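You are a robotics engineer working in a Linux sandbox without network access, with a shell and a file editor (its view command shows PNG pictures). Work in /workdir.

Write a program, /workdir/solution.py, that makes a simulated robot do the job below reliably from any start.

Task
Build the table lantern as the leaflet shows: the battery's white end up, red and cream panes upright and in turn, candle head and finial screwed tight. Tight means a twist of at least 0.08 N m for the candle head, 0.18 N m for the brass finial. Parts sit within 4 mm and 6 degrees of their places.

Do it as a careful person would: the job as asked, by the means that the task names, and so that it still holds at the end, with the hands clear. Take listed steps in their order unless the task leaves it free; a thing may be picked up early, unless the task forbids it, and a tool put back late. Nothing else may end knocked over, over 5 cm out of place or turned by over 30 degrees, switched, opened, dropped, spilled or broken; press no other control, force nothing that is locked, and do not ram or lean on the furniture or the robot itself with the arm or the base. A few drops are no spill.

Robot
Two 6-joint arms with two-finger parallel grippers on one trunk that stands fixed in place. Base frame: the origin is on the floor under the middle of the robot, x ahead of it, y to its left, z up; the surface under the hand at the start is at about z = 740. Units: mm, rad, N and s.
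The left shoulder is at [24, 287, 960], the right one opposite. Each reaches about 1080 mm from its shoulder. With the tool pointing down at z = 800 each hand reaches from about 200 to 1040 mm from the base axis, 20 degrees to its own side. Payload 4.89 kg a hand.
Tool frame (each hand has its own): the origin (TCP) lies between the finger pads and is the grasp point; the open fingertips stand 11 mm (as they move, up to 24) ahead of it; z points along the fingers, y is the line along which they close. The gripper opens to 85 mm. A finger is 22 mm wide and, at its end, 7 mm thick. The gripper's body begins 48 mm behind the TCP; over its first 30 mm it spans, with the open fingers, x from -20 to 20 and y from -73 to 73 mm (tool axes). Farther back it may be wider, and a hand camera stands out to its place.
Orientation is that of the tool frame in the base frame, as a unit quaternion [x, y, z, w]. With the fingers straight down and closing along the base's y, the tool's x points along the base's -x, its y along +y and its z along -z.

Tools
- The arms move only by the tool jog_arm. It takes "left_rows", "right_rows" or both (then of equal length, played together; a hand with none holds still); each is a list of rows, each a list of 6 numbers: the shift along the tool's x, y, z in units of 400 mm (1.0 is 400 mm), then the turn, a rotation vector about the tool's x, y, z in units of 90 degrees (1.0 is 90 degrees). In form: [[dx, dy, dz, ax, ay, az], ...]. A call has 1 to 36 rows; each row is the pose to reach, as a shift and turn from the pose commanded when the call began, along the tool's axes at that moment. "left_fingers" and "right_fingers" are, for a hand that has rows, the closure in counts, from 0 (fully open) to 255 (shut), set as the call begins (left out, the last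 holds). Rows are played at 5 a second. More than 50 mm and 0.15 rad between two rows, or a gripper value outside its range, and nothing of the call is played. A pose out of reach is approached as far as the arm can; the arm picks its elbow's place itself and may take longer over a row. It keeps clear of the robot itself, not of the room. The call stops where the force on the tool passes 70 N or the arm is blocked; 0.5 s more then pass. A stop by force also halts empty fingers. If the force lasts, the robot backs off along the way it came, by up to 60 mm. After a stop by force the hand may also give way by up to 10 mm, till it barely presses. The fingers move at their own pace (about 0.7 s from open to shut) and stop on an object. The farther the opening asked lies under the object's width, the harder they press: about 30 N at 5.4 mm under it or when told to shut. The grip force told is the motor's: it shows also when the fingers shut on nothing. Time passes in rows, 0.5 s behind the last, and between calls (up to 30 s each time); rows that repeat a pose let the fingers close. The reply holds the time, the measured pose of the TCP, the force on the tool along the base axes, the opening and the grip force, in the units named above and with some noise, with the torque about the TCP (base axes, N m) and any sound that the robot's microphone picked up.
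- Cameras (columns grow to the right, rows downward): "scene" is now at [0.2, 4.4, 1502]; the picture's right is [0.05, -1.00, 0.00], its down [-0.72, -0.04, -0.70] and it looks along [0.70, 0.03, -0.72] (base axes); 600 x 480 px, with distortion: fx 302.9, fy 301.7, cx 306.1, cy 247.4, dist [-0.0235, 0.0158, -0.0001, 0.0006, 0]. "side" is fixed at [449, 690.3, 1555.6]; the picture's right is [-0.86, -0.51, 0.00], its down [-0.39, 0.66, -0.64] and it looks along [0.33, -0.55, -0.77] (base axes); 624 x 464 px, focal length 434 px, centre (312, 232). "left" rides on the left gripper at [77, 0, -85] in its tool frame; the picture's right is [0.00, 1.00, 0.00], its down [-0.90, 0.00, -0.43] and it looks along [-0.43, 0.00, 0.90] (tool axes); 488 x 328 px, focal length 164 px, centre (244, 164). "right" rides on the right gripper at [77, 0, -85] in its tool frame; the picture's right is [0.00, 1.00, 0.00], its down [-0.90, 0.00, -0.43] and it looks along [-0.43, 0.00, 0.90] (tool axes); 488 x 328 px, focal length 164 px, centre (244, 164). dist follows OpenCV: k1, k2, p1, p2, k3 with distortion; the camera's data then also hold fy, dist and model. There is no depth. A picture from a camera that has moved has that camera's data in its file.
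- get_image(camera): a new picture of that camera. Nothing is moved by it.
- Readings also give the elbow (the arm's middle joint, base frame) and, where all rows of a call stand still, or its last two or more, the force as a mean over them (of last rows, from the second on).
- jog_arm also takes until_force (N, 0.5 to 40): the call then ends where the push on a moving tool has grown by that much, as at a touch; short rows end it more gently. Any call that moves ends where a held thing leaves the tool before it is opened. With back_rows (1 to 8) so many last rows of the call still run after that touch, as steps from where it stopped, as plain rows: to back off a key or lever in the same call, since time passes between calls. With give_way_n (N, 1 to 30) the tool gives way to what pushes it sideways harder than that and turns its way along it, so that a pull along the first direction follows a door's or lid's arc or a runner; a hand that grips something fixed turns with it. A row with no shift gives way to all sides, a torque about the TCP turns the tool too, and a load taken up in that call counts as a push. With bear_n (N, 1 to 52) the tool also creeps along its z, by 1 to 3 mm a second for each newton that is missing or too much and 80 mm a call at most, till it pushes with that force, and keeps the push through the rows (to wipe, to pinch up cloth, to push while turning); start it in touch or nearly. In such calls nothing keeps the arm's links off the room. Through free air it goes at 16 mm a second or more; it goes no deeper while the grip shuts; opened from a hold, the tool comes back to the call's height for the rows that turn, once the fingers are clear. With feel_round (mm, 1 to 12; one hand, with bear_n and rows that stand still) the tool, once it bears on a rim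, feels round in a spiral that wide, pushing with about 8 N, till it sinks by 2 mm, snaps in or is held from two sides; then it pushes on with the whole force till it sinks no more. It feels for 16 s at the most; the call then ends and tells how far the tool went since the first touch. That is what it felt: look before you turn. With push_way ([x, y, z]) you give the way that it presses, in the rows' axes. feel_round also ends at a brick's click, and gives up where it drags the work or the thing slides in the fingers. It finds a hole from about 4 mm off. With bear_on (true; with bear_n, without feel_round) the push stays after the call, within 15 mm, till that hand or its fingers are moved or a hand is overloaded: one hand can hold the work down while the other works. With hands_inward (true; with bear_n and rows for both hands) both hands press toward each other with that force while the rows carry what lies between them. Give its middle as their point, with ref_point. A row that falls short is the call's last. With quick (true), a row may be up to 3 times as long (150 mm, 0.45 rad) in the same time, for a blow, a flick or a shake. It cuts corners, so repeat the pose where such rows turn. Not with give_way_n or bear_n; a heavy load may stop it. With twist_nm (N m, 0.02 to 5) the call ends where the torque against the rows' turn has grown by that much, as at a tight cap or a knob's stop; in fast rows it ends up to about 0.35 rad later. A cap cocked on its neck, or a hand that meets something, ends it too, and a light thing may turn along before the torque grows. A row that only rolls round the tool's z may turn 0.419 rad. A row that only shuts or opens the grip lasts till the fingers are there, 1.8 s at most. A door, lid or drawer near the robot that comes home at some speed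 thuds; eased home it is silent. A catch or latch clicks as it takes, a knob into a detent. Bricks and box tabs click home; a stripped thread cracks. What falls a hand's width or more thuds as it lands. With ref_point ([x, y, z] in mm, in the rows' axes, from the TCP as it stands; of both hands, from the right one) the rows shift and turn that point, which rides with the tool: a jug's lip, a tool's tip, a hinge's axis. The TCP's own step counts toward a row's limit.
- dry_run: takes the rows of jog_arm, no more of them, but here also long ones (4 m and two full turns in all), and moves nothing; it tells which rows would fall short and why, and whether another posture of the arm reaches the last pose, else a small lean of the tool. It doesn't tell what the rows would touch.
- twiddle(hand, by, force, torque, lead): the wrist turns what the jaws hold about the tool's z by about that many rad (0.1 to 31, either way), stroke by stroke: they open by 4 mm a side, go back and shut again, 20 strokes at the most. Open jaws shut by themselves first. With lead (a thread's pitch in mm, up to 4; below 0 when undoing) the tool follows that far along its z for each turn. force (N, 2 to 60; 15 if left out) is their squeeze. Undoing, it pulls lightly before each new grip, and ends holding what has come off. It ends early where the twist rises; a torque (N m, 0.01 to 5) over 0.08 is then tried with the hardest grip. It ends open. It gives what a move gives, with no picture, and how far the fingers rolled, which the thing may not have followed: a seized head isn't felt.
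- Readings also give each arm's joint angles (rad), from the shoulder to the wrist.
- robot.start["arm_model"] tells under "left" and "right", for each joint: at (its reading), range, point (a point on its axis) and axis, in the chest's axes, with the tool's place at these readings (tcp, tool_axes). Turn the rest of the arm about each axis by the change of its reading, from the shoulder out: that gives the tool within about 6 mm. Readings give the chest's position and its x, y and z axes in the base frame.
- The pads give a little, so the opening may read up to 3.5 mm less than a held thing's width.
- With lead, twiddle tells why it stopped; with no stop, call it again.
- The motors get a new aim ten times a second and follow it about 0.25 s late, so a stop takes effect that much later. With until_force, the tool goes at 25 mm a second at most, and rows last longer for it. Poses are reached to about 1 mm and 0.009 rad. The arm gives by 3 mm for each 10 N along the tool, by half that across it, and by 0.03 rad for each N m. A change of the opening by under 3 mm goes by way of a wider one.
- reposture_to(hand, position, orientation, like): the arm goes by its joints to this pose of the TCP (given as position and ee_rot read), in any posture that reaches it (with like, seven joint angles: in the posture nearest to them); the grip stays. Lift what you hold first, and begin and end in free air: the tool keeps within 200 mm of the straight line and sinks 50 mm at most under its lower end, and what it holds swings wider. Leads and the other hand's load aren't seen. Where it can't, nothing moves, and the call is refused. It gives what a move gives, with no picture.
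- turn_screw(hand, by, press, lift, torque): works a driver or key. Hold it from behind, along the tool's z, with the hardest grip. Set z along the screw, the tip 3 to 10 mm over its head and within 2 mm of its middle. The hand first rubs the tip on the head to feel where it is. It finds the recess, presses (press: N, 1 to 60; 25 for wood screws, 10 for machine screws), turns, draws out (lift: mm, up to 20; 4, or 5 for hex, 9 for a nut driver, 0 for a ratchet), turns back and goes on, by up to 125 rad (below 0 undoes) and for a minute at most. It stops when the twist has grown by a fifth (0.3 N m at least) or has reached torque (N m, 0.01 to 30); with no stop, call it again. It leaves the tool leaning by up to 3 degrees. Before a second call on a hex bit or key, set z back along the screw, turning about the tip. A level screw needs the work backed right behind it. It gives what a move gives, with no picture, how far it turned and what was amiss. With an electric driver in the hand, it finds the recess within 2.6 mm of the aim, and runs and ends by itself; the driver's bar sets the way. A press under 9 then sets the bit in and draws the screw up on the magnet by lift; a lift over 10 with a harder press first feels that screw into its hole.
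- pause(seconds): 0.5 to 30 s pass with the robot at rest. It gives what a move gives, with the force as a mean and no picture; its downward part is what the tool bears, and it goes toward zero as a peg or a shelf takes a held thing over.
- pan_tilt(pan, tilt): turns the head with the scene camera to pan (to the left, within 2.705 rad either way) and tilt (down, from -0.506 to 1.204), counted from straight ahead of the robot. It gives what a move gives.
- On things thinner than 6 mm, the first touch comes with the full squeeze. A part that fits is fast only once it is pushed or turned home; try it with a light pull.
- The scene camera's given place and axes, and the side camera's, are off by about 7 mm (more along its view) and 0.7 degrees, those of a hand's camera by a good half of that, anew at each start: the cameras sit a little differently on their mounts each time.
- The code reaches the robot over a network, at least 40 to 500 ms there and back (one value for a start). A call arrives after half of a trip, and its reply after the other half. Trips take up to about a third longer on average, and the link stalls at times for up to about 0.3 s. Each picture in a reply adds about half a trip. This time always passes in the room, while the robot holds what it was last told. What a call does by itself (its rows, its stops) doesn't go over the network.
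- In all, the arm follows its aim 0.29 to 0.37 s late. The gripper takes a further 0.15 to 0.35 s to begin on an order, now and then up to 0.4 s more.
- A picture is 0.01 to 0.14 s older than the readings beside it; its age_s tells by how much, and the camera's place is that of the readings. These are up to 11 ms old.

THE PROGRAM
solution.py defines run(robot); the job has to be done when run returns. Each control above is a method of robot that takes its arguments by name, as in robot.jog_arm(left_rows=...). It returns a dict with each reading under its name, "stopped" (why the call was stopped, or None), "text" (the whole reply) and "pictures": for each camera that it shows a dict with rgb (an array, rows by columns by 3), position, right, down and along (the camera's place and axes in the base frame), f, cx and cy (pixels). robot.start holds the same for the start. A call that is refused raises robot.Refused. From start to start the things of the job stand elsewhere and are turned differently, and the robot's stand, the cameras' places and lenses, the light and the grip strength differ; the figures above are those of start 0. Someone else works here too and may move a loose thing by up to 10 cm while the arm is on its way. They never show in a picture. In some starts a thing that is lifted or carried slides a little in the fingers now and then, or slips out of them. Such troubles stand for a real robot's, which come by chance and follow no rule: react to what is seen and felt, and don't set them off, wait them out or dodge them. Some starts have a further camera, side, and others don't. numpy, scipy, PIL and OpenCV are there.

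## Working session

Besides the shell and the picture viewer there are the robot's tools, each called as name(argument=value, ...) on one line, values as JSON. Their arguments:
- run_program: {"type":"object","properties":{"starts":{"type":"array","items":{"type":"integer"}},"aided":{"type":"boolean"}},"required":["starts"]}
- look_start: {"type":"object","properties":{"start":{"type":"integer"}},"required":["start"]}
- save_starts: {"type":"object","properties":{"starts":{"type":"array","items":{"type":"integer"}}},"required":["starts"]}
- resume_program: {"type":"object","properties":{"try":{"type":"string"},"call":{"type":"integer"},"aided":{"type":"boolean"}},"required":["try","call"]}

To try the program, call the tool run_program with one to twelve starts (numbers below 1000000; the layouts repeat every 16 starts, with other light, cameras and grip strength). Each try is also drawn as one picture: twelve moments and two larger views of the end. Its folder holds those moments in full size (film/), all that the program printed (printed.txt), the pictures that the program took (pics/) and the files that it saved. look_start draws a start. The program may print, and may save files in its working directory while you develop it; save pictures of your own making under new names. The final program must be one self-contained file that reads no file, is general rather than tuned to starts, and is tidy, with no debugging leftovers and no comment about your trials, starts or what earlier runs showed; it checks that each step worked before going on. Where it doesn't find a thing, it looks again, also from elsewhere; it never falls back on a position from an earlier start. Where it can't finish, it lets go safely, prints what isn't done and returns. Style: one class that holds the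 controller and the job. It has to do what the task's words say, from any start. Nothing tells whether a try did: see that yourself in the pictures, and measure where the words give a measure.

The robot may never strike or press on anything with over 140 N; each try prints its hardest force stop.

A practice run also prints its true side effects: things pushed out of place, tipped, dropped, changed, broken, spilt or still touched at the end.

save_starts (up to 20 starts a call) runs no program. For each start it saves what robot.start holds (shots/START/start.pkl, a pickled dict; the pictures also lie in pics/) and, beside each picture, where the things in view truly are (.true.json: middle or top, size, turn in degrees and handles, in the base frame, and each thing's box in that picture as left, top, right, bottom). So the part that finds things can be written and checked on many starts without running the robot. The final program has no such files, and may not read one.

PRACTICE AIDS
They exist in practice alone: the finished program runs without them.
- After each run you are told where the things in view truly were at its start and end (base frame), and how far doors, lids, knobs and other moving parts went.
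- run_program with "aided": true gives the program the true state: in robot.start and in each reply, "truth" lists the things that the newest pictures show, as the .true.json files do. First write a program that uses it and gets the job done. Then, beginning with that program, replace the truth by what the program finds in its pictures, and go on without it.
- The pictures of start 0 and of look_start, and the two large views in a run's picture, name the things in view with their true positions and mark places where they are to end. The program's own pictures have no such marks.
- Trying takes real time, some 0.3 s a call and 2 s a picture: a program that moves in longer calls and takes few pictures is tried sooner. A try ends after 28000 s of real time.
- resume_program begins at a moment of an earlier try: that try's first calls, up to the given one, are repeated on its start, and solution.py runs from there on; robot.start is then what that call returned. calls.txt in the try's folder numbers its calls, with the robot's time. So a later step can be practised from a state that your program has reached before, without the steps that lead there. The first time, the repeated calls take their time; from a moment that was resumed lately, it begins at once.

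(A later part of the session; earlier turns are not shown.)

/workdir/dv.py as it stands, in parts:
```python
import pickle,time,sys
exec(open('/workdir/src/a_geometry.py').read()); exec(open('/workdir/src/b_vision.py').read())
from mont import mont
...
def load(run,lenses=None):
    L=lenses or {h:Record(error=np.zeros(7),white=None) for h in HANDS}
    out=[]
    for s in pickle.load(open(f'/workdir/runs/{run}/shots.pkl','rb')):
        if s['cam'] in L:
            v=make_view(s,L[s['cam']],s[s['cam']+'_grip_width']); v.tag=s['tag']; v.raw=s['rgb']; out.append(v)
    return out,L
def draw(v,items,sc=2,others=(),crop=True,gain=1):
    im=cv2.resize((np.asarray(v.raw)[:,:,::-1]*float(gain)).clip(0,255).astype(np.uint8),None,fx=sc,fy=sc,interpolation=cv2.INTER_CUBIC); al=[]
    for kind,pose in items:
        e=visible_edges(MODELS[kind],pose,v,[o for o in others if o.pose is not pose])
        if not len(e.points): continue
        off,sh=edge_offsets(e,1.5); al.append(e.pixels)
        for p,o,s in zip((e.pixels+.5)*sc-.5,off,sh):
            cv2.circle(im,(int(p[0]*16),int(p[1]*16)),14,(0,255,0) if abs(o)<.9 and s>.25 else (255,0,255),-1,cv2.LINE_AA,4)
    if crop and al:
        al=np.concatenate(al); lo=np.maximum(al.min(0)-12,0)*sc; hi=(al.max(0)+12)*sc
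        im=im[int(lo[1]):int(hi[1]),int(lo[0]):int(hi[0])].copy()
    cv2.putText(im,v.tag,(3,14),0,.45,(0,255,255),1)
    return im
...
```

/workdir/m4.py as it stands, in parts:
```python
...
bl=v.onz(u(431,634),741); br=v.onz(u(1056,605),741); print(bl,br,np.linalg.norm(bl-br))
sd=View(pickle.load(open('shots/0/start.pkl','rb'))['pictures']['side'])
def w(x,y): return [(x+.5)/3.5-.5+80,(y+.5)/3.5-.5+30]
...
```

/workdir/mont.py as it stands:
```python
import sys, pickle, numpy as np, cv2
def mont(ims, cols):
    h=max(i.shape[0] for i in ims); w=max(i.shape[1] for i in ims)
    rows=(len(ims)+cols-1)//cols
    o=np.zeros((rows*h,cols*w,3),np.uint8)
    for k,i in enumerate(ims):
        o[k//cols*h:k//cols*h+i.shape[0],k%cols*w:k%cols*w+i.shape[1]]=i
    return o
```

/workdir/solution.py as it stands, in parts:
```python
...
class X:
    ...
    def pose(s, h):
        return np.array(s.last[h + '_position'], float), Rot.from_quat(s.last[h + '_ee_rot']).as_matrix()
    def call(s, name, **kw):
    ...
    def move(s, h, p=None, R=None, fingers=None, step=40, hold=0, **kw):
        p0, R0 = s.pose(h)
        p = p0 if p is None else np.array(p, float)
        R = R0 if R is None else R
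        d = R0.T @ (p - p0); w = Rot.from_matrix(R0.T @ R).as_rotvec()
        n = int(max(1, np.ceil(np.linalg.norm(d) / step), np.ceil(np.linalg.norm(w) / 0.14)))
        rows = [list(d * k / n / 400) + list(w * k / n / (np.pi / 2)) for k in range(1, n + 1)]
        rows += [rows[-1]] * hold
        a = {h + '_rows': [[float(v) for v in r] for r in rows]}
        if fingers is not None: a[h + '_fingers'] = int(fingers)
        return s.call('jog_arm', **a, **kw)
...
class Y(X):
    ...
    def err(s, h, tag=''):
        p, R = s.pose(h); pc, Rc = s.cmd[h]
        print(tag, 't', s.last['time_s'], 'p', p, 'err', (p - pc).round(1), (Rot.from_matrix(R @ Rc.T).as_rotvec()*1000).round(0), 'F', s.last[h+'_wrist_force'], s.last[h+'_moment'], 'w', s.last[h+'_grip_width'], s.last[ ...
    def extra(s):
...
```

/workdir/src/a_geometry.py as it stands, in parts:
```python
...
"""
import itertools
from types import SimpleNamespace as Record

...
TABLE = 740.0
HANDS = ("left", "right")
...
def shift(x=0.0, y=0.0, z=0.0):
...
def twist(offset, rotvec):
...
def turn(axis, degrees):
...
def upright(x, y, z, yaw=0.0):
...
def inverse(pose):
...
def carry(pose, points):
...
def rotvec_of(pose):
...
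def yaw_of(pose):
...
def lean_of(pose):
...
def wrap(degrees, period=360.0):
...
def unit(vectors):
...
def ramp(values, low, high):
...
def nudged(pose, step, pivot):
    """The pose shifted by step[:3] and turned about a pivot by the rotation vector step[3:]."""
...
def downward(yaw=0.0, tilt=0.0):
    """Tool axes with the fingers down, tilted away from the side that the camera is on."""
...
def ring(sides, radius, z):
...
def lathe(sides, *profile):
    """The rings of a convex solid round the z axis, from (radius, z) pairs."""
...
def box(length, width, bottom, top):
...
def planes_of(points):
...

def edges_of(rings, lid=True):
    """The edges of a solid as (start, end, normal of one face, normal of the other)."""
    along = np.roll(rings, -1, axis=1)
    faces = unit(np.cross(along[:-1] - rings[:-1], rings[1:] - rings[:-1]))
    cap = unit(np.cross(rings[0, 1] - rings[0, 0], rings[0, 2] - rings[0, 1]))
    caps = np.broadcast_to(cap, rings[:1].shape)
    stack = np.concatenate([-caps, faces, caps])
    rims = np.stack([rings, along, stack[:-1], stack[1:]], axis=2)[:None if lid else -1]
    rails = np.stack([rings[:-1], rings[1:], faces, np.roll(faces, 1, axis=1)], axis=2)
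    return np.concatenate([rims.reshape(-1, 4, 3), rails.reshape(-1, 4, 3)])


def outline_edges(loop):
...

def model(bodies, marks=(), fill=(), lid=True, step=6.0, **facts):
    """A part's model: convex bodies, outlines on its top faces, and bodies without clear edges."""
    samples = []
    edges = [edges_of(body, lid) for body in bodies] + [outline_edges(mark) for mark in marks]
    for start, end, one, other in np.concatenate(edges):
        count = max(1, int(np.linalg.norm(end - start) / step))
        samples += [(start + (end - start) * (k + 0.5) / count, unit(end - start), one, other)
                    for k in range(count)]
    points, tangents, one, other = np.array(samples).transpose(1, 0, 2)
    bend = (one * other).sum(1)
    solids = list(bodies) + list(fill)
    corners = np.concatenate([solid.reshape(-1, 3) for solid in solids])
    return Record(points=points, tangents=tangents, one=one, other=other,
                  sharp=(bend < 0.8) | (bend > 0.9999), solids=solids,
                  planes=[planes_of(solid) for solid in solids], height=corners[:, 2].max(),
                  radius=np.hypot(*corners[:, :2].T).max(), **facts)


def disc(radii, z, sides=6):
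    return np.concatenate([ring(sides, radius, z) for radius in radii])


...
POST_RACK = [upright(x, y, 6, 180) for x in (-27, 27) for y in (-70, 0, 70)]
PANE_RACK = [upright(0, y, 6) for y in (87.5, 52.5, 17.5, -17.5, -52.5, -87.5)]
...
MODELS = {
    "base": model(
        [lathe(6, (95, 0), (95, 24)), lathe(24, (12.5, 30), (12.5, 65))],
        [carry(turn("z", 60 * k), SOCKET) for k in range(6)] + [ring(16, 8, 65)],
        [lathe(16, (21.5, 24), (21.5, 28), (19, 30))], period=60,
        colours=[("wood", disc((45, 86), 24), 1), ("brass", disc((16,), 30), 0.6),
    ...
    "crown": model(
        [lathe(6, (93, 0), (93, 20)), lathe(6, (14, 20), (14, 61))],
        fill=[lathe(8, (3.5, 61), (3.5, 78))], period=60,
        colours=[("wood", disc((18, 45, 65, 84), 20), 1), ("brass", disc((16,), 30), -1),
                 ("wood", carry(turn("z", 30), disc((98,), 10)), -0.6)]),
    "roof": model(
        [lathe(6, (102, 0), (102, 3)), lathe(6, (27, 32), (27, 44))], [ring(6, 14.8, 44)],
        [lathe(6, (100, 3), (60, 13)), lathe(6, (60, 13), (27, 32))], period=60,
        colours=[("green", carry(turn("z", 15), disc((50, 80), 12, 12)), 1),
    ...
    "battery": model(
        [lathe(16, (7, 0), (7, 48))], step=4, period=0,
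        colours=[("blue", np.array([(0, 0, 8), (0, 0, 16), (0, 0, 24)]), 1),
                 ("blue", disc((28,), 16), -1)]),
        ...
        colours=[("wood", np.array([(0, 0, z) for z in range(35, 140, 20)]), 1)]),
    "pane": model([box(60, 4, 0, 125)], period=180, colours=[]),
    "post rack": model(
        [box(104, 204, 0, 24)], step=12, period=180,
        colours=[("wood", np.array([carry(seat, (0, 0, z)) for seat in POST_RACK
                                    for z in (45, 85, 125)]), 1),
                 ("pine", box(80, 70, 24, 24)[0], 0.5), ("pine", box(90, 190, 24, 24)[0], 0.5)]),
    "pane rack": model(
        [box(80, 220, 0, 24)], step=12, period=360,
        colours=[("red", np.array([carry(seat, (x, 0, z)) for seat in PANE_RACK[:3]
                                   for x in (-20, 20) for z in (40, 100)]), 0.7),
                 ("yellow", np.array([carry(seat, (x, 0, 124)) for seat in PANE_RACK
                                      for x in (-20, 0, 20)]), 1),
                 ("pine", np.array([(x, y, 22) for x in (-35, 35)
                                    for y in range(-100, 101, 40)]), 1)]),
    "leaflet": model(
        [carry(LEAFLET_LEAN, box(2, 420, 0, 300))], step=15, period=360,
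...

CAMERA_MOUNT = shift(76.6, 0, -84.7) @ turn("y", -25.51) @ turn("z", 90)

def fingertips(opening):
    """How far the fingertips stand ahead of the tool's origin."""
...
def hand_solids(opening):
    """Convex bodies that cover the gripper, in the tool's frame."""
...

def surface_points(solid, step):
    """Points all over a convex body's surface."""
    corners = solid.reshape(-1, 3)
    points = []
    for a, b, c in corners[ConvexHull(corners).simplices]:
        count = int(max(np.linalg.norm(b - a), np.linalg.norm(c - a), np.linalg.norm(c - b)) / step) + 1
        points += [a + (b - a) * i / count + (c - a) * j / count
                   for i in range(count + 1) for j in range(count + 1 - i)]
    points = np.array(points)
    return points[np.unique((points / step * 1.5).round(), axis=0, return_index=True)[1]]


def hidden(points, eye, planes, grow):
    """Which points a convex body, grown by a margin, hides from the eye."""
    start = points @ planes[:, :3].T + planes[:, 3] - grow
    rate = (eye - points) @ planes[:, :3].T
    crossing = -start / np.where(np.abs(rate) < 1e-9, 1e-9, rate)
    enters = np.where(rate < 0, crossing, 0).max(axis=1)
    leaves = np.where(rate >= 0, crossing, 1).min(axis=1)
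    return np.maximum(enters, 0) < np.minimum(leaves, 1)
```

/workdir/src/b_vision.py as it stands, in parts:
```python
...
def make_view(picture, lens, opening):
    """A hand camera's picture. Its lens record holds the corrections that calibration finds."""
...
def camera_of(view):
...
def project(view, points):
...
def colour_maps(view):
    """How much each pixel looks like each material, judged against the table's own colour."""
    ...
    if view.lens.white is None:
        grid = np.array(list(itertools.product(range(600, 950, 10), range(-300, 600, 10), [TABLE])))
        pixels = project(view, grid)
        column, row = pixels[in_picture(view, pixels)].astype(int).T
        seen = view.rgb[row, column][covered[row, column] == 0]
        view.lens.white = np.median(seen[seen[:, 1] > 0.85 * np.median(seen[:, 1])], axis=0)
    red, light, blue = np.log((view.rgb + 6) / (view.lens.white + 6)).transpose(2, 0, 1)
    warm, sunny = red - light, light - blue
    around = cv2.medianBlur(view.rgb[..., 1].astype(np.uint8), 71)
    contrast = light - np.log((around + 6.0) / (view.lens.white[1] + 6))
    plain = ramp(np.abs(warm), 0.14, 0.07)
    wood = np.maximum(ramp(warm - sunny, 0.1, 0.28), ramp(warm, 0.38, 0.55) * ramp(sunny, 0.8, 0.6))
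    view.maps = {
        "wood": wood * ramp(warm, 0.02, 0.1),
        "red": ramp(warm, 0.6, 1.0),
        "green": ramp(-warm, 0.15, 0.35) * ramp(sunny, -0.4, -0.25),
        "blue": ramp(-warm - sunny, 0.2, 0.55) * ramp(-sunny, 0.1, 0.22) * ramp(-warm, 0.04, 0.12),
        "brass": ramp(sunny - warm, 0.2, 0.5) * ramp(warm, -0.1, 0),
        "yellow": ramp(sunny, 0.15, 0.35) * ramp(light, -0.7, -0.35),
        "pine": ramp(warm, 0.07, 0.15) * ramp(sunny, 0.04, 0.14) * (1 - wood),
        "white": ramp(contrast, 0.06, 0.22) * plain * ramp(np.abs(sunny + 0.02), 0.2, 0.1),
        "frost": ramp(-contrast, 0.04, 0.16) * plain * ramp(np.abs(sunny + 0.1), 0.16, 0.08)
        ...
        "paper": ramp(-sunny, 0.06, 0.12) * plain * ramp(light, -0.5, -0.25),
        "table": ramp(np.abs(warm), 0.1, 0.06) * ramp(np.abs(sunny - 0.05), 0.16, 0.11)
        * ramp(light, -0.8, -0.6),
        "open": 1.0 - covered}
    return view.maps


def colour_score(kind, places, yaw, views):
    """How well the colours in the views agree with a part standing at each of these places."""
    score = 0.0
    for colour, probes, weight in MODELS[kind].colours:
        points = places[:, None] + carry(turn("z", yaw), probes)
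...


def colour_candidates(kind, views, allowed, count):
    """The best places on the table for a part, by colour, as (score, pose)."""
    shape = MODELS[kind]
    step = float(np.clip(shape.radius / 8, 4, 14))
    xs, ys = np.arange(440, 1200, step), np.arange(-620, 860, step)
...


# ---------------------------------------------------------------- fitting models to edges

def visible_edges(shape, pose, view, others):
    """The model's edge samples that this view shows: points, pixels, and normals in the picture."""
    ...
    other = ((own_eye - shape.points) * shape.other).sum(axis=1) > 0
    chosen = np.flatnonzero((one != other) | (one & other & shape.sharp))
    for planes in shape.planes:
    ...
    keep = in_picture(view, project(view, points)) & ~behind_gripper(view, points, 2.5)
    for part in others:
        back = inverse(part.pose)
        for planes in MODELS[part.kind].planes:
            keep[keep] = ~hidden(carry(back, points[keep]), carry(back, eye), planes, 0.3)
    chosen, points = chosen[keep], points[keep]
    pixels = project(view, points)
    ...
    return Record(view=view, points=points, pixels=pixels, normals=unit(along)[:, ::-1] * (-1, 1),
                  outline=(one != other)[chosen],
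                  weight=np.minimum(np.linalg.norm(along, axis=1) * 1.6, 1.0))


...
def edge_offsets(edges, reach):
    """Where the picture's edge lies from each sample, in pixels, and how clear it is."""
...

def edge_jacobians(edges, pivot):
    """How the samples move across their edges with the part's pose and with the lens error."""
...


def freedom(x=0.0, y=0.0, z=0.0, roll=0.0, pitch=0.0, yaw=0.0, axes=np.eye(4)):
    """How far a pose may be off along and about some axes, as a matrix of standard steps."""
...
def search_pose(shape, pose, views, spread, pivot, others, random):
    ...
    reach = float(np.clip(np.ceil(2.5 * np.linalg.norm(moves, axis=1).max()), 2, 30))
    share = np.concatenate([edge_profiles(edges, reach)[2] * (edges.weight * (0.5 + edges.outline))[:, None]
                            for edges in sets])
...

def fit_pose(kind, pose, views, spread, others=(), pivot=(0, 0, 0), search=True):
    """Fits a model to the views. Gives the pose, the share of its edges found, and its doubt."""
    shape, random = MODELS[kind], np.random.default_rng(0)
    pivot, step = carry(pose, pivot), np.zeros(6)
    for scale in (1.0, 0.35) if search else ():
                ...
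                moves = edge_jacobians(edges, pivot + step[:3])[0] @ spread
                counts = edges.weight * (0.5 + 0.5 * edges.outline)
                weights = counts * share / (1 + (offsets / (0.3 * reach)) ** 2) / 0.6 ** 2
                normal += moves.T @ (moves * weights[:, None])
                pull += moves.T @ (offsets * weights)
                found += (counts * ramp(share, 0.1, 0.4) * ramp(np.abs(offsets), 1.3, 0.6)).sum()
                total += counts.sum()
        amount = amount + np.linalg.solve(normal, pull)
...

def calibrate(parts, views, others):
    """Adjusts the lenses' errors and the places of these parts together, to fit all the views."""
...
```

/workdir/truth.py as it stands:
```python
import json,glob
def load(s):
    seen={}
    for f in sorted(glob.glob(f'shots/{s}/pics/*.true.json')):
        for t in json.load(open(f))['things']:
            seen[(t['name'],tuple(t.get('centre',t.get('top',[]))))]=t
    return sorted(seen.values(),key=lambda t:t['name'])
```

View /workdir/v/a.png

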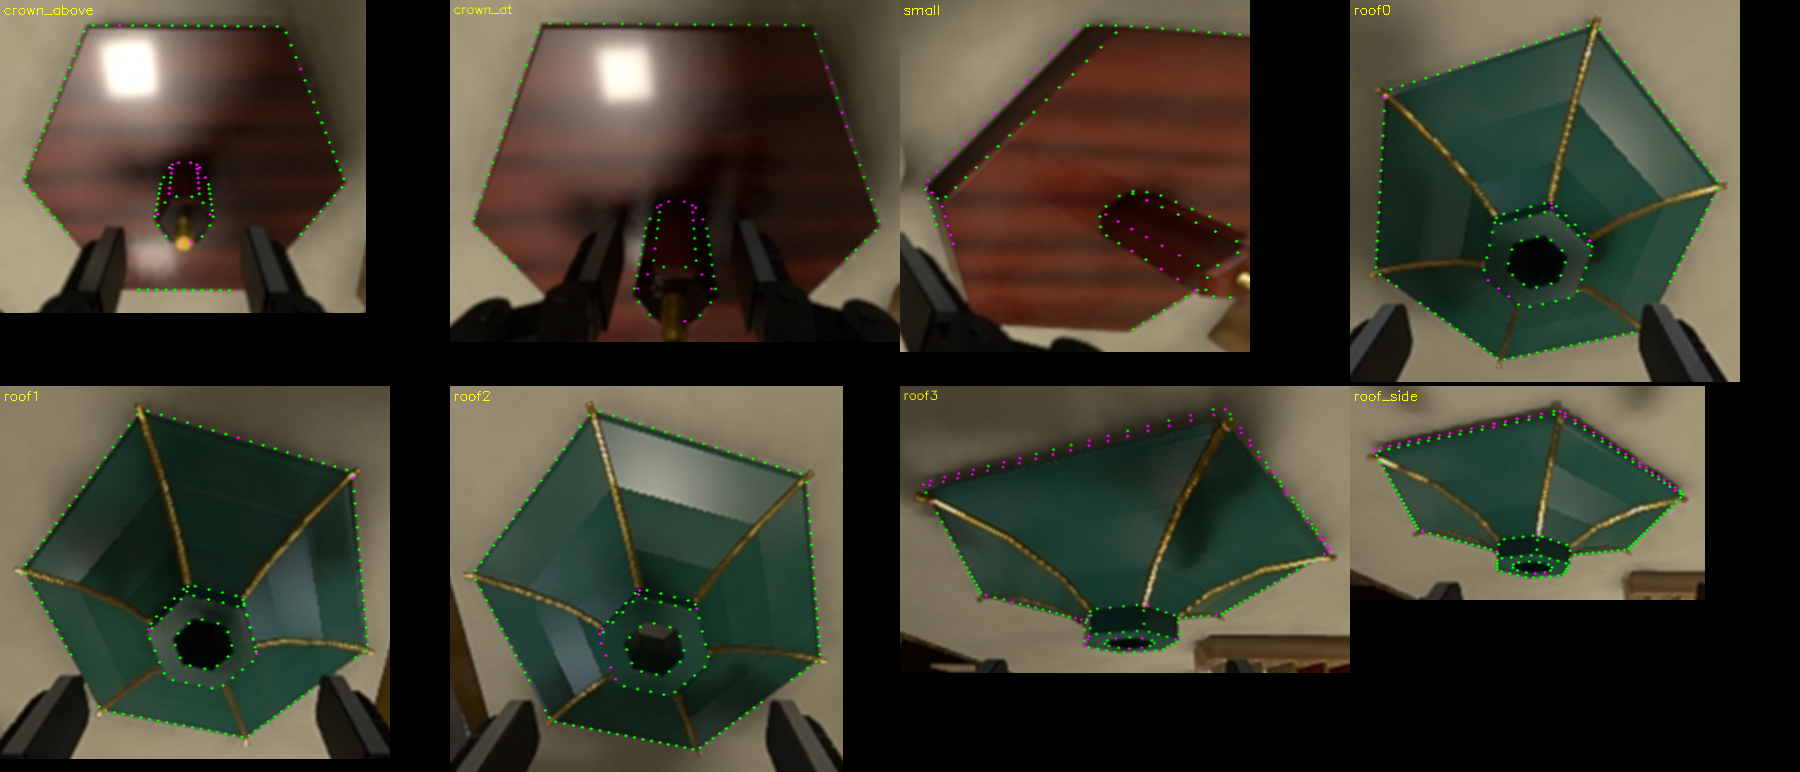

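```bash
cd /workdir && python3 - <<'E'
import re
a=open('src/a_geometry.py').read()
i=a.index('def model(');j=a.index('def disc(')
a=a[:i]+'''def model(bodies, marks=(), fill=(), lid=True, step=6.0, period=0, colours=()):
    """A part's model: convex bodies, outlines on its top faces, and bodies without clear edges.

    The part looks the same after a turn by period (0: after any turn). Each entry of colours
    names a material, the points that show it, and a weight (below 0: they don't show it).
    """
    samples = []
    edges = [edges_of(body, lid) for body in bodies] + [outline_edges(mark) for mark in marks]
    for start, end, one, other in np.concatenate(edges):
        count = max(1, int(np.linalg.norm(end - start) / step))
        samples += [(start + (end - start) * (k + 0.5) / count, unit(end - start), one, other)
                    for k in range(count)]
    points, tangents, one, other = np.array(samples).transpose(1, 0, 2)
    solids = [solid.reshape(-1, 3) for solid in [*bodies, *fill]]
    corners = np.concatenate(solids)
    return Record(points=points, tangents=tangents, one=one, other=other, period=period,
                  colours=list(colours), planes=[planes_of(solid) for solid in solids],
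                  skin=np.concatenate([surface_points(solid, 12) for solid in solids]),
                  height=corners[:, 2].max(), radius=np.hypot(*corners[:, :2].T).max())


def carried_planes(shape, pose):
    return [planes @ inverse(pose) for planes in shape.planes]


def assembly(frame, members):
    """One model of a frame and the parts in it, which are given as (model, pose in the frame)."""
    members = [(frame, np.eye(4)), *members]
    whole = Record(**vars(frame))
    for field in ("points", "skin"):
        setattr(whole, field, np.concatenate([carry(pose, getattr(shape, field))
                                              for shape, pose in members]))
    for field in ("tangents", "one", "other"):
        setattr(whole, field, np.concatenate([getattr(shape, field) @ pose[:3, :3].T
                                              for shape, pose in members]))
    whole.planes = [planes for shape, pose in members for planes in carried_planes(shape, pose)]
    whole.colours = [(colour, carry(pose, probes), weight / (len(members) - 1 if index else 1))
                     for index, (shape, pose) in enumerate(members)
                     for colour, probes, weight in shape.colours]
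    whole.height = whole.skin[:, 2].max()
    return whole


'''+a[j:]
# move surface_points ahead of model()
i=a.index('def surface_points');j=a.index('def hidden')
sp=a[i:j]; a=a[:i]+a[j:]
a=a.replace('def edges_of(',sp+'def edges_of(')
a=a.replace('[lathe(6, (93, 0), (93, 20)), lathe(6, (14, 20), (14, 61))]','[lathe(6, (92, 0), (92, 18)), lathe(6, (13.5, 18), (13.5, 61))]').replace('disc((18, 45, 65, 84), 20)','disc((18, 45, 65, 84), 18)')
a=a.replace('[lathe(6, (102, 0), (102, 3)), lathe(6, (27, 32), (27, 44))], [ring(6, 14.8, 44)],\n        [lathe(6, (100, 3), (60, 13)), lathe(6, (60, 13), (27, 32))]','[lathe(6, (102, 3.5), (102, 6)), lathe(6, (26.4, 33), (26.4, 46))], [ring(6, 14.6, 46)],\n        [lathe(6, (90, 0), (99, 6), (60, 15)), lathe(6, (60, 15), (26, 33))]')
i=a.index('    "pane": model(');j=a.index('    "leaflet": model(')
a=a[:i]+'''    "pane": model(
        [box(60, 4, 0, 125)], period=180,
        colours=[("yellow", np.array([(x, 0, 124) for x in (-20, 0, 20)]), 1),
                 ("red", np.array([(x, 0, z) for x in (-20, 20) for z in (40, 100)]), 0.5)]),
    "post rack": model(
        [box(104, 204, 0, 24)], step=12, period=180,
        colours=[("pine", box(80, 70, 24, 24)[0], 0.5), ("pine", box(90, 190, 24, 24)[0], 0.5)]),
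    "pane rack": model(
        [box(80, 220, 0, 24)], step=12, period=180,
        colours=[("pine", np.array([(x, y, 22) for x in (-35, 35)
                                    for y in range(-100, 101, 40)]), 1),
                 ("pine", box(60, 250, 10, 10)[0], -0.5)]),
'''+a[j:]
a=a.replace(', step=4, period=0,',', step=4,').replace(', period=0,\n',',\n')
a=a.replace('def model(bodies, marks=(), fill=(), lid=True, step=6.0,\n','def model(bodies, marks=(), fill=(), lid=True, step=6.0, period=0,\n')
open('src/a_geometry.py','w').write(a)
b=open('src/b_vision.py').read()
b=b.replace('def colour_score(kind, places, yaw, views):','def colour_score(shape, places, yaw, views):').replace('MODELS[kind].colours','shape.colours')
b=b.replace('def colour_candidates(kind, views, allowed, count):','def colour_candidates(shape, views, allowed, count):').replace('    shape = MODELS[kind]\n    step','    step').replace('colour_score(kind,','colour_score(shape,')
b=b.replace('''    chosen = np.flatnonzero((one != other) | (one & other & shape.sharp))''','''    bend = (shape.one * shape.other).sum(axis=1)
    chosen = np.flatnonzero((one != other) | (one & other & ((bend < 0.8) | (bend > 0.9999))))''')
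b=b.replace('''    for part in others:
        back = inverse(part.pose)
        for planes in MODELS[part.kind].planes:
            keep[keep] = ~hidden(carry(back, points[keep]), carry(back, eye), planes, 0.3)
''','''    for planes in others:
        keep[keep] = ~hidden(points[keep], eye, planes, 0.3)
''')
b=b.replace('def fit_pose(kind, pose,','def fit_pose(shape, pose,').replace('''    shape, random = MODELS[kind], np.random.default_rng(0)
''','''    random = np.random.default_rng(0)
''')
i=b.index('def calibrate')
b=b[:i]+'''def calibrate(shape, pose, views, others):
    """Adjusts the lenses' errors and a part's place together to fit the views; gives the place."""
    lenses = list({id(view.lens): view.lens for view in views}.values())
    stiffness = np.tile(np.array([3, 3, 3, 0.006, 0.006, 0.006, 0.01]) ** -2.0, len(lenses))
    for reach in (4.0, 3.0, 2.5, 2.0, 1.5, 1.5, 1.5):
        normal = np.diag(np.r_[stiffness, 0.01, 0.01, 100])
        pull = np.r_[-stiffness * np.concatenate([lens.error for lens in lenses]), 0, 0, 0]
        for view in views:
            edges = visible_edges(shape, pose, view, others)
            if len(edges.points):
                offsets, share = edge_offsets(edges, reach)
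                by_pose, by_lens = edge_jacobians(edges, pose[:3, 3])
                moves = np.hstack([by_lens * (lens is view.lens) for lens in lenses]
                                  + [by_pose[:, (0, 1, 5)]])
                weights = edge_weights(edges, offsets, share, reach)
                normal += moves.T @ (moves * weights[:, None])
                pull += moves.T @ (offsets * weights)
        *changes, x, y, yaw = np.linalg.solve(normal, pull)
        for lens, change in zip(lenses, np.reshape(changes, (-1, 7))):
            lens.error = lens.error + change
        pose = nudged(pose, np.array([x, y, 0, 0, 0, yaw]), pose[:3, 3])
    return pose
'''
b=b.replace('''                counts = edges.weight * (0.5 + 0.5 * edges.outline)
                weights = counts * share / (1 + (offsets / (0.3 * reach)) ** 2) / 0.6 ** 2
''','''                weights = edge_weights(edges, offsets, share, reach)
''').replace('(counts * ramp(share','(edges.weight * ramp(share').replace('total += counts.sum()','total += edges.weight.sum()')
b=b.replace('''                  outline=(one != other)[chosen],
                  weight=np.minimum(np.linalg.norm(along, axis=1) * 1.6, 1.0))''','''                  weight=np.minimum(np.linalg.norm(along, axis=1) * 1.6, 1.0)
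                  * np.where((one != other)[chosen], 1.0, 0.5))''')
b=b.replace('(edges.weight * (0.5 + edges.outline))[:, None]','1.5 * edges.weight[:, None]')
b=b.replace('def edge_jacobians','''def edge_weights(edges, offsets, share, reach):
    return edges.weight * share / (1 + (offsets / (0.3 * reach)) ** 2) / 0.6 ** 2


def edge_jacobians''')
open('src/b_vision.py','w').write(b)
d=open('dv.py').read()
d=d.replace("e=visible_edges(MODELS[kind],pose,v,[o for o in others if o.pose is not pose])","e=visible_edges(MODELS[kind] if isinstance(kind,str) else kind,pose,v,others)")
open('dv.py','w').write(d)
E
grep -n "period" src/a_geometry.py | head -30
cat > t5.py <<'E'
from dv import *
SH={k:MODELS[k] for k in MODELS}
SH['post rack']=assembly(MODELS['post rack'],[(MODELS['post'],p) for p in POST_RACK])
SH['pane rack']=assembly(MODELS['pane rack'],[(MODELS['pane'],p) for p in PANE_RACK])
XS,YS=np.arange(400,1250,5),np.arange(-700,950,5)
G=np.stack(np.meshgrid(XS,YS,[TABLE],indexing='ij'),-1)[:,:,0]
def bare(V):
    m=np.zeros(G.shape[:2],np.float32)
    for v in V:
        mp=colour_maps(v); px=project(v,G).astype(np.float32)
        m=np.maximum(m,cv2.remap((mp['table']*mp['open']).astype(np.float32),px,None,cv2.INTER_LINEAR))
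    return m
ims=[]
for s in range(16,24):
    V,L=load(f'007_start{s}'); T=truth.load(s%16)
    tr={'base':'lantern base','crown':'lantern crown','battery':'blue battery','chimney':'frosted chimney','post rack':'lantern post','pane rack':'lantern pane'}
    print('--',s)
    m=bare(V); lab,n=ndimage.label(ndimage.binary_opening(m>.5,iterations=1))
    big=lab==np.argmax(np.bincount(lab[(G[...,0]>600)&(G[...,0]<950)&(G[...,1]>-300)&(G[...,1]<500)])[1:])+1
    hull=cv2.convexHull(G[big][:,:2].astype(np.float32))
    eq=ConvexHull(G[big][:,:2]).equations
    inside=lambda p,mg:(p[:,:2]@eq[:,:2].T+eq[:,2]).max(1)<-mg
    im=np.dstack([m*120+big*100]*3).astype(np.uint8)
    found={}
    for k in ('base','leaflet','post rack','pane rack','crown','roof','chimney','candle head','finial','battery'):
        t0=time.time(); sh=SH[k]
        others=[pl for kk,pp in found.items() for pl in carried_planes(SH[kk],pp)]
        def allowed(p):
            ok=inside(p,-150 if k=='leaflet' else 5)
            for pl in others: ok&=((p+[0,0,5])@pl[:,:3].T+pl[:,3]).max(1)>.5*min(sh.radius,40)
            return ok
        C=colour_candidates(sh,V,allowed,3 if sh.radius<50 else 1)
        R=[]
        for sc,p in C:
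            f=fit_pose(sh,p,V,freedom(8,8,0,0,0,3*bool(sh.period)),others)
            R.append((sc,f))
        best=max(R,key=lambda r:r[0]+r[1].support); found[k]=best[1].pose
        if k=='base': found[k]=calibrate(sh,found[k],V,[]) if 0 else found[k]
        e=''
        if k in tr:
            c=np.mean([t['centre'] for t in T if t['name'].endswith(tr[k])],0); e=(found[k][:2,3]-c[:2]).round(0)
        print(f"{k:11s}",' '.join(f"{sc:.2f}/{f.support:.2f}({f.pose[0,3]:.0f},{f.pose[1,3]:.0f},{yaw_of(f.pose):.0f})" for sc,f in R),e,f'{time.time()-t0:.1f}s' if s==16 else '')
        q=carry(found[k],sh.skin); q=((q[:,:2]-[XS[0],YS[0]])/5).round().astype(np.int32)[:,::-1]
        cv2.polylines(im,[cv2.convexHull(np.ascontiguousarray(q))],True,(0,0,255),1)
    for h,y,r in (('l',420,775),('r',-420,790)):
        cv2.circle(im,(int((y-YS[0])/5),int((60-XS[0])/5)),int(r/5),(0,200,0),1)
    ims.append(cv2.resize(im[::-1,::-1],None,fx=1.5,fy=1.5,interpolation=cv2.INTER_NEAREST))
cv2.imwrite('v/a.png',mont(ims,3))
E
python3 t5.py
```

```text
62:def wrap(degrees, period=360.0):
63:    return (degrees + period / 2) % period - period / 2
143:def model(bodies, marks=(), fill=(), lid=True, step=6.0, period=0, colours=()):
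146:    The part looks the same after a turn by period (0: after any turn). Each entry of colours
158:    return Record(points=points, tangents=tangents, one=one, other=other, period=period,
203:        [lathe(16, (21.5, 24), (21.5, 28), (19, 30))], period=60,
208:        fill=[lathe(8, (3.5, 61), (3.5, 78))], period=60,
213:        [lathe(6, (90, 0), (99, 6), (60, 15)), lathe(6, (60, 15), (26, 33))], period=60,
234:        [prism(POST_OUTLINE, 0, 142)], [prism(POST_TOP, 142)[0]], lid=False, step=5, period=360,
237:        [box(60, 4, 0, 125)], period=180,
241:        [box(104, 204, 0, 24)], step=12, period=180,
244:        [box(80, 220, 0, 24)], step=12, period=180,
249:        [carry(LEAFLET_LEAN, box(2, 420, 0, 300))], step=15, period=360,
-- 16
base        0.78/0.62(831,186,16) [ 7. -2.] 1.8s
leaflet     0.75/0.70(994,94,3)  2.4s
post rack   0.78/0.62(857,423,-1) [1. 2.] 3.2s
pane rack   0.42/0.63(857,-49,-2) [3. 2.] 5.4s
crown       0.90/0.66(654,411,26) [2. 3.] 1.5s
roof        0.93/0.72(653,-242,-14)  1.0s
chimney     0.73/0.49(617,113,-0) 0.30/0.45(1177,297,-0) 0.28/0.00(1163,43,-0) [3. 2.] 2.0s
candle head 0.77/0.50(622,267,-0) 0.70/0.29(554,-261,-0) 0.67/0.21(553,-420,-0)  2.2s
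finial      0.78/0.69(638,200,-0) 0.62/0.27(525,332,-0) 0.51/0.23(532,-174,-0)  3.3s
battery     0.18/0.61(992,463,-0) 0.10/0.68(982,448,-0) 0.07/0.62(993,464,-0) [ 6. 15.] 1.6s
-- 17
base        0.81/0.58(668,50,-15) [4. 0.] 
leaflet     0.80/0.71(934,65,-5)  
post rack   0.74/0.72(818,283,-8) [ 5. -2.] 
pane rack   0.40/0.51(821,-220,11) [ 6. -4.] 
crown       0.84/0.58(607,285,3) [ 4. -1.] 
roof        0.89/0.75(597,-330,-20)  
chimney     0.76/0.53(597,-132,-0) 0.49/0.39(601,-121,-0) 0.39/0.26(1173,-285,-0) [-1. -7.] 
candle head 0.69/0.25(508,-363,-0) 0.66/0.25(506,-544,-0) 0.60/0.25(511,655,-0)  
finial      0.85/0.62(519,96,-0) 0.64/0.20(481,246,-0) 0.51/0.59(1156,620,-0)  
battery     0.50/0.80(752,430,-0) 0.24/0.53(748,418,-0) 0.07/0.12(742,376,-0) [ 3. -2.] 
-- 18
base        0.83/0.69(835,141,-32) [-1. -2.] 
leaflet     0.77/0.82(1024,129,3)  
post rack   0.84/0.70(892,438,-1) [-4.  1.] 
pane rack   0.46/0.66(916,-97,-3) [-4.  3.] 
crown       0.85/0.72(705,384,21) [-1.  1.] 
roof        0.93/0.81(728,-233,9)  
chimney     0.76/0.73(695,231,-0) 0.37/0.70(695,232,-0) 0.30/0.00(1155,-8,-0) [-4.  3.] 
candle head 0.80/0.65(771,-58,-0) 0.69/0.26(602,-423,-0) 0.60/0.33(603,390,-0)  
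finial      0.96/0.74(678,117,-0) 0.59/0.35(572,-312,-0) 0.57/0.30(586,762,-0)  
battery     0.91/0.74(592,181,-0) 0.19/0.70(592,188,-0) 0.14/0.51(588,164,-0) [-4. -1.] 
-- 19
base        0.92/0.81(776,102,-29) [ 0. -2.] 
leaflet     0.81/0.64(911,105,-1)  
post rack   0.79/0.65(817,324,-2) [2. 1.] 
pane rack   0.51/0.68(775,-149,0) [-0. -0.] 
crown       0.82/0.74(644,328,22) [-0. -1.] 
roof        0.97/0.90(597,-202,-9)  
chimney     0.67/0.72(606,-1,-0) 0.44/0.70(606,-1,-0) 0.36/0.00(1200,11,-0) [-1. -2.] 
candle head 0.89/0.68(581,472,-0) 0.62/0.08(1077,-436,-0) 0.61/0.23(507,-146,-0)  
finial      0.90/0.72(589,123,-0) 0.68/0.18(474,294,-0) 0.57/0.23(474,131,-0)  
battery     0.40/0.63(843,523,-0) 0.17/0.66(844,523,-0) 0.04/0.00(1200,181,-0) [-2.  1.] 
-- 20
base        0.88/0.81(808,265,-29) [1. 3.] 
leaflet     0.80/0.82(961,268,1)  
post rack   0.82/0.65(831,510,5) [-1.  3.] 
pane rack   0.53/0.67(865,-16,-5) [4. 4.] 
crown       0.86/0.80(651,504,24) [0. 2.] 
roof        0.90/0.76(642,-24,-15)  
chimney     0.61/0.54(594,206,-0) 0.44/0.54(594,206,-0) 0.34/0.21(1195,-7,-0) [3. 3.] 
candle head 0.69/0.21(554,255,-0) 0.67/0.71(578,320,-0) 0.61/0.16(558,156,-0)  
finial      0.97/0.73(658,356,-0) 0.62/0.26(525,291,-0) 0.56/0.24(528,-76,-0)  
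battery     0.74/0.96(913,695,-0) 0.08/0.37(529,531,-0) 0.18/0.96(913,695,-0) [0. 3.] 
-- 21
base        0.87/0.63(777,279,-31) [-5.  1.] 
leaflet     0.81/0.70(983,167,-4)  
post rack   0.82/0.59(872,546,4) [-7.  2.] 
pane rack   0.52/0.58(854,-30,4) [-5.  5.] 
crown       0.87/0.65(694,503,-25) [-7. -1.] 
roof        0.89/0.62(663,-97,-7)  
chimney     0.56/0.49(579,342,-0) 0.37/0.50(579,353,-0) 0.31/0.17(968,311,-0) [-7.  1.] 
candle head 0.80/0.58(644,176,-0) 0.73/0.18(550,-123,-0) 0.69/0.19(549,-56,-0)  
finial      0.76/0.61(639,262,-0) 0.66/0.20(519,-60,-0) 0.61/0.22(519,299,-0)  
battery     0.25/0.79(570,451,-0) 0.07/0.39(521,521,-0) 0.06/0.40(526,153,-0) [-7. -1.] 
-- 22
base        0.87/0.78(828,261,18) [-1.  2.] 
leaflet     0.52/0.88(989,209,3)  
post rack   0.83/0.75(839,493,-5) [-1.  2.] 
pane rack   0.47/0.72(858,24,21) [-2.  2.] 
crown       0.87/0.80(626,491,-29) [-1.  2.] 
roof        0.91/0.80(616,-78,11)  
chimney     0.70/0.68(652,138,-0) 0.30/0.32(1175,-22,-0) 0.35/0.25(634,90,-0) [-1.  3.] 
candle head 0.88/0.67(617,246,-0) 0.66/0.19(553,-166,-0) 0.55/0.37(474,746,-0)  
finial      0.96/0.72(630,316,-0) 0.64/0.26(524,303,-0) 0.47/0.51(1202,-54,-0)  
battery     0.69/0.96(866,648,-0) 0.01/0.55(1115,421,-0) 0.01/0.32(1078,391,-0) [1. 2.] 
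-- 23
base        0.82/0.60(803,105,-30) [-0.  4.] 
leaflet     0.70/0.61(953,80,4)  
post rack   0.75/0.60(833,327,9) [-2.  0.] 
pane rack   0.42/0.57(838,-189,-2) [-4.  4.] 
crown       0.85/0.61(632,343,-31) [-1.  3.] 
roof        0.89/0.63(627,-228,-25)  
chimney     0.73/0.56(640,102,-0) 0.39/0.56(640,103,-0) 0.28/0.28(1051,300,-0) [-2. -3.] 
candle head 0.70/0.25(555,-139,-0) 0.65/0.20(555,259,-0) 0.61/0.32(554,-307,-0)  
finial      0.61/0.70(638,30,-0) 0.54/0.26(526,144,-0) 0.57/0.24(523,286,-0)  
battery     0.87/0.64(766,593,-0) 0.17/0.44(763,603,-0) 0.08/0.25(769,623,-0) [4. 1.] 
```

View /workdir/v/a.png

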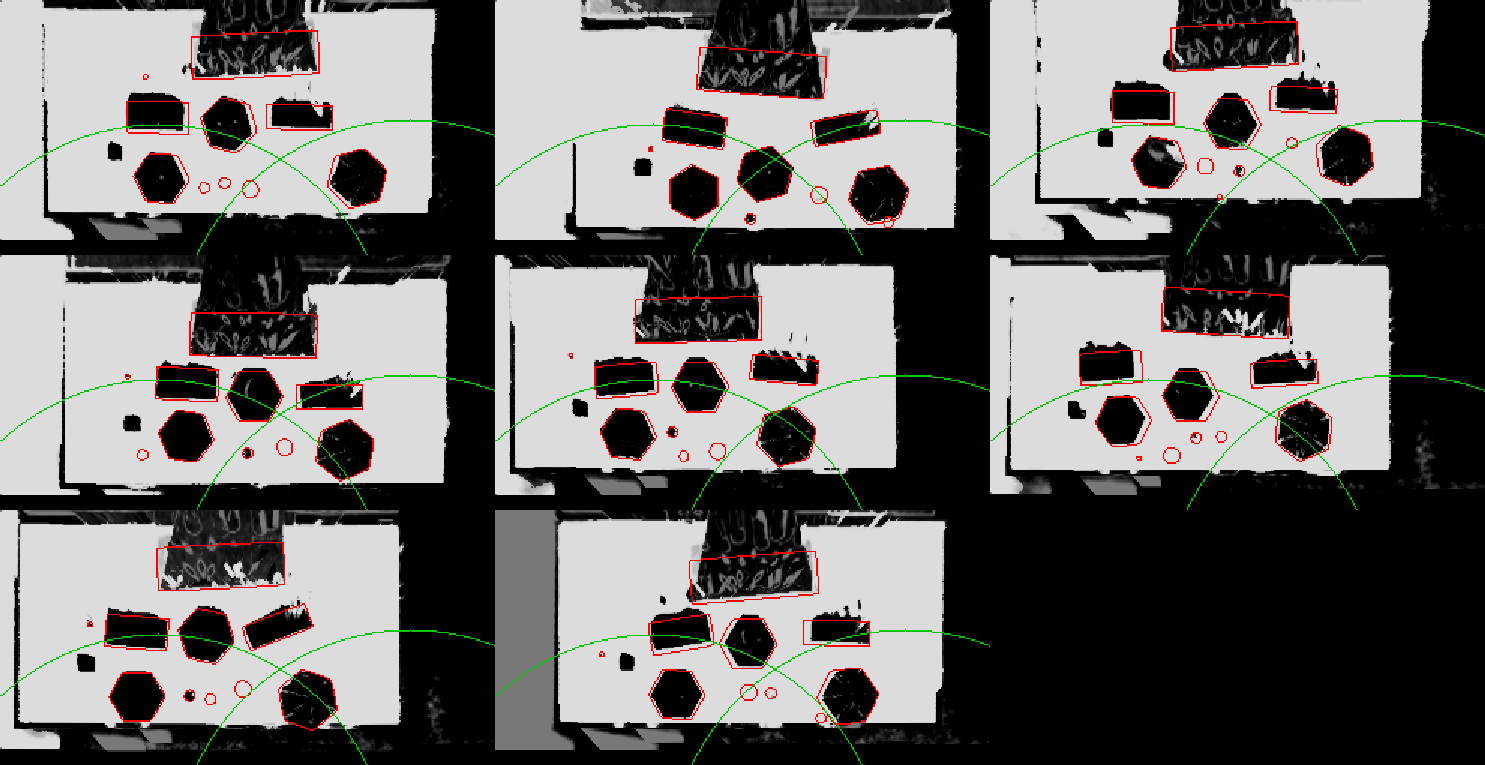

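```bash
cd /workdir && python3 - <<'E'
a=open('src/a_geometry.py').read()
a=a.replace('''def carried_planes(shape, pose):
    return [planes @ inverse(pose) for planes in shape.planes]
''','''def carried_planes(shape, pose):
    back = inverse(pose)
    return [planes @ back for planes in shape.planes]
''')
a=a.replace('''    return Record(points=points, tangents=tangents, one=one, other=other, period=period,
                  colours=list(colours), planes=[planes_of(solid) for solid in solids],
''','''    return Record(points=points, tangents=tangents, one=one, other=other, period=period,
                  colours=list(colours), solids=solids, planes=[planes_of(s) for s in solids],
''')
a=a.replace('''CAMERA_MOUNT =''','''
# ---------------------------------------------------------------- arms and hands

SHOULDERS = {"left": np.array([60.0, 420.0, 960.0]), "right": np.array([60.0, -420.0, 960.0])}
PARKED = {"left": shift(430, 560, 1120) @ downward(), "right": shift(430, -560, 1120) @ downward()}
CAMERA_MOUNT =''')
a=a.replace('import itertools\n','import functools\nimport itertools\n')
a+='''

@functools.lru_cache(maxsize=None)
def hand_skin(opening):
    """Points on the gripper, and the room that each of them stands for."""
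    solids = hand_solids(opening)
    steps = [4] * 2 + [7] * 5 + [14] * (len(solids) - 7)
    skins = [surface_points(solid, step) for solid, step in zip(solids, steps)]
    return np.concatenate(skins), np.repeat(np.array(steps) / 2 - 2, [len(skin) for skin in skins])


def posture(hand, pose):
    """For a pose of the tool: the arm's spare reach, the last joint's roll, the wrist's joints."""
    side = 1 if hand == "left" else -1
    wrist = carry(pose, (0, 0, -242)) - SHOULDERS[hand]
    heading = np.arctan2(wrist[1], wrist[0]) + side * np.arcsin(min(134 / np.hypot(*wrist[:2]), 1))
    across = np.array([-np.sin(heading), np.cos(heading), 0.0])
    link = unit(np.cross(pose[:3, 2], across))
    joints = np.array([wrist, wrist - 100 * link, wrist - 100 * link + side * 134 * across])
    return Record(spare=797 - np.linalg.norm(joints[2]), heading=np.degrees(heading),
                  roll=np.degrees(np.arctan2(-link @ pose[:3, 1], -link @ pose[:3, 0])),
                  joints=joints + SHOULDERS[hand])


def within_reach(hand, pose):
    """The pose, drawn in toward the shoulder as far as the arm needs."""
    inward = unit((SHOULDERS[hand] - pose[:3, 3]) * (1, 1, 0))
    for _ in range(3):
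        pose = shift(*inward * max(0.0, 2 - posture(hand, pose).spare)) @ pose
    return pose


def straight_way(hand, start, goal, step):
    """Poses from start to goal, eased at both ends, turning the way that the wrist allows."""
    first, last = posture(hand, start), posture(hand, goal)
    spin = wrap(yaw_of(goal) - yaw_of(start))
    spin += 360 * round((last.roll + last.heading - first.roll - first.heading - spin) / 360)
    rest = rotvec_of(inverse(turn("z", spin) @ start) @ goal)
    offset = goal[:3, 3] - start[:3, 3]
    rows = max(np.linalg.norm(offset) / step, (np.radians(abs(spin)) + np.linalg.norm(rest)) / 0.14)
    count = int(rows) + (3 if rows > 1 else 1)
    paces = np.minimum(np.minimum(np.arange(count), np.arange(count)[::-1]) + 1, 3)
    paces = paces if count > 4 else np.ones(count)
    return [nudged(start, np.r_[offset * t, 0, 0, np.radians(spin) * t], start[:3, 3])
            @ twist((0, 0, 0), rest * t) for t in np.cumsum(paces) / paces.sum()]


def clearance(points, room, solids):
    """The least distance from points, less the room round each, to convex solids."""
    if not solids:
        return np.inf
    planes = np.concatenate(solids)
    firsts = np.cumsum([0] + [len(solid) for solid in solids[:-1]])
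    outside = np.maximum.reduceat(planes[:, :3] @ points.T + planes[:, 3:], firsts)
    return (outside - room).min()
'''
open('src/a_geometry.py','w').write(a)

b=open('src/b_vision.py').read()
b=b.replace('''    around = cv2.medianBlur(view.rgb[..., 1].astype(np.uint8), 71)
    contrast = light - np.log((around + 6.0) / (view.lens.white[1] + 6))
''','''    table = (ramp(np.abs(warm), 0.1, 0.06) * ramp(np.abs(sunny - 0.05), 0.16, 0.11)
             * ramp(light, -0.8, -0.6) * (1 - covered))
    contrast = light - cv2.blur(light * table, (71, 71)) / (cv2.blur(table, (71, 71)) + 1e-3)
''')
b=b.replace('''        "table": ramp(np.abs(warm), 0.1, 0.06) * ramp(np.abs(sunny - 0.05), 0.16, 0.11)
        * ramp(light, -0.8, -0.6),
        "open": 1.0 - covered}
''','''        "table": table,
        "open": 1.0 - covered}
    view.maps = {name: values.astype(np.float32) for name, values in view.maps.items()}
''')
i=b.index('def colour_score');j=b.index('# ---------------------------------------------------------------- fitting')
b=b[:i]+'''def sample(picture, pixels):
    return cv2.remap(picture, pixels.astype(np.float32), None, cv2.INTER_LINEAR)


def without(view, solids):
    """The view with what these convex bodies (given by their corners) cover ruled out."""
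    maps = dict(colour_maps(view))
    maps["open"] = maps["open"].copy()
    for corners in solids:
        if (carry(inverse(camera_of(view)), corners)[:, 2] > 20).all():
            outline = cv2.convexHull(project(view, corners).round().astype(np.int32))
            cv2.fillConvexPoly(maps["open"], outline, 0.0)
    return Record(**{**vars(view), "maps": maps})


def colour_score(shape, places, axes, views):
    """How well the colours in the views agree with a part at each of these places."""
    score = 0.0
    for colour, probes, weight in shape.colours:
        points = places[:, None] + probes @ axes[:3, :3].T
        total = count = 0.0
        for view in views:
            maps, pixels = colour_maps(view), project(view, points)
            seen = sample(maps["open"], pixels)
            total += (seen * sample(maps[colour], pixels)).sum(axis=1)
            count += seen.sum(axis=1)
        score += weight * total / np.maximum(count, min(1.5, 0.5 * len(views)) * len(probes))
    return score / sum(weight for _, _, weight in shape.colours if weight > 0)


def colour_candidates(shape, views, allowed, count):
    """The best places on the table for a part, by colour, as (score, pose)."""
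    step = float(np.clip(shape.radius / 8, 4, 14))
    xs, ys = np.arange(440, 1200, step), np.arange(-620, 860, step)
    places = np.stack(np.meshgrid(xs, ys, [TABLE]), axis=-1).reshape(-1, 3)
    places = places[allowed(places)]
    if not len(places):
        return []
    yaws = [0] if not shape.period else np.arange(-30, 30, 7.5) if shape.period == 60 \\
        else np.arange(-36, 37, 6)
    scores = np.array([np.concatenate([colour_score(shape, chunk, turn("z", yaw), views) for chunk
                                       in np.array_split(places, len(places) // 8000 + 1)])
                       for yaw in yaws])
    best, found = scores.max(axis=0), []
    for _ in range(count):
        index = best.argmax()
        place, yaw, score = places[index], yaws[scores[:, index].argmax()], best[index]
        nearby = place + np.mgrid[-3:4, -3:4, :1].reshape(3, -1).T * step / 3
        for angle in yaw + np.arange(-4.5, 5, 1.5) if shape.period else [0]:
            finer = colour_score(shape, nearby, turn("z", angle), views)
            if finer.max() > score:
                place, yaw, score = nearby[finer.argmax()], angle, finer.max()
        found.append((score, upright(*place, yaw)))
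        best = np.where(np.linalg.norm(places - place, axis=1) < shape.radius + 25, -9, best)
    return found


GRID = np.mgrid[400:1250:5, -700:950:5, TABLE:TABLE + 1].transpose(1, 2, 3, 0)[:, :, 0]


def on_grid(values, places):
    cells = np.rint((places[..., :2] - GRID[0, 0, :2]) / 5).astype(int)
    cells = np.clip(cells, 0, np.array(values.shape) - 1)
    return values[cells[..., 0], cells[..., 1]]


def bare_table(views):
    """The cells of the grid at which some view shows the bare table top."""
    seen = np.max([sample(colour_maps(view)["table"], project(view, GRID)) for view in views], axis=0)
    labels = ndimage.label(ndimage.binary_opening(seen > 0.5, np.ones((3, 3))))[0]
    middle = labels[(np.abs(GRID[..., :2] - (780, 100)) < (180, 400)).all(axis=-1)]
    return labels == np.bincount(middle[middle > 0]).argmax()


def depth_inside(cells):
    """For each cell of the grid, how far it lies inside a region; below 0 outside."""
    return 5 * (ndimage.distance_transform_edt(cells) - ndimage.distance_transform_edt(~cells))


'''+b[j:]
open('src/b_vision.py','w').write(b)
E
cat > src/c_controller.py <<'E'


# ---------------------------------------------------------------- the job

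def grip_rule(height, width, yaws=range(0, 360, 15), tilts=(0, 15, 30), spare=24, lift=12):
    """Where and how a part is pinched, how much wider the jaws open, and how far it is lifted."""
    return Record(height=height, width=width, yaws=yaws, tilts=tilts, spare=spare, lift=lift)


GRIPS = {
    "base": grip_rule(48, 25),
    "battery": grip_rule(48, 14),
    "candle head": grip_rule(26, 34, tilts=(0,)),
    "chimney": grip_rule(86, 53, spare=22),
    "post": grip_rule(126, 19, yaws=(60, 90, 120, 240, 270, 300), spare=14, lift=28),
    "pane": grip_rule(122, 4, yaws=(0, 180), spare=14, lift=28),
    "crown": grip_rule(42, 24, yaws=range(0, 360, 60)),
    "roof": grip_rule(46, 46, yaws=range(0, 360, 60), tilts=(0,)),
    "finial": grip_rule(19.5, 26, tilts=(0,)),
}
RACKS = {"post rack": ("post", POST_RACK), "pane rack": ("pane", PANE_RACK)}
SAFE_HEIGHT = TABLE + 175


class LanternBuilder:
    """Controls the two arms and builds the lantern with them."""

    def __init__(self, robot):
        self.robot = robot
        self.readings = dict(robot.start)
        self.aim = {hand: self.tool(hand) for hand in HANDS}
        self.lenses = {hand: Record(error=np.zeros(7), white=None) for hand in HANDS}
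        self.parts = {}
        self.held = None
        self.overview = []
        self.bare = None

    def note(self, *words):
        pass

    # ------------------------------------------------------------ moving

    def call(self, control, **arguments):
        reply = getattr(self.robot, control)(**arguments)
        self.readings.update(reply)
        if self.held:
            self.set_pose(self.held.part, self.tool(self.held.hand) @ self.held.pose)
        return reply

    def tool(self, hand):
        rotation = Rotation.from_quat(self.readings[hand + "_ee_rot"])
        return twist(self.readings[hand + "_position"], rotation.as_rotvec())

    def opening(self, hand):
        return float(np.clip(self.readings[hand + "_grip_width"], 0, 85))

    def force(self, hand):
        return np.array(self.readings[hand + "_wrist_force"], float)

    def play(self, hand, poses, **options):
        """Takes the tool through the poses. Gives the reason if the move was stopped."""
        stopped = None
        while poses and not stopped:
            batch, poses = poses[:20], poses[20:]
            steps = [inverse(self.aim[hand]) @ pose for pose in batch]
            rows = [np.r_[step[:3, 3] / 400, rotvec_of(step) / (np.pi / 2)].tolist() for step in steps]
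            stopped = self.call("jog_arm", **{hand + "_rows": rows}, **options)["stopped"]
            miss = inverse(batch[-1]) @ self.tool(hand)
            arrived = np.linalg.norm(miss[:3, 3]) < 5 and np.linalg.norm(rotvec_of(miss)) < 0.02
            self.aim[hand] = batch[-1] if arrived and not stopped else self.tool(hand)
        return stopped

    def glide(self, hand, *goals, step=40):
        """Moves through free air, in straight lines from goal to goal."""
        poses = [self.aim[hand]]
        for goal in goals:
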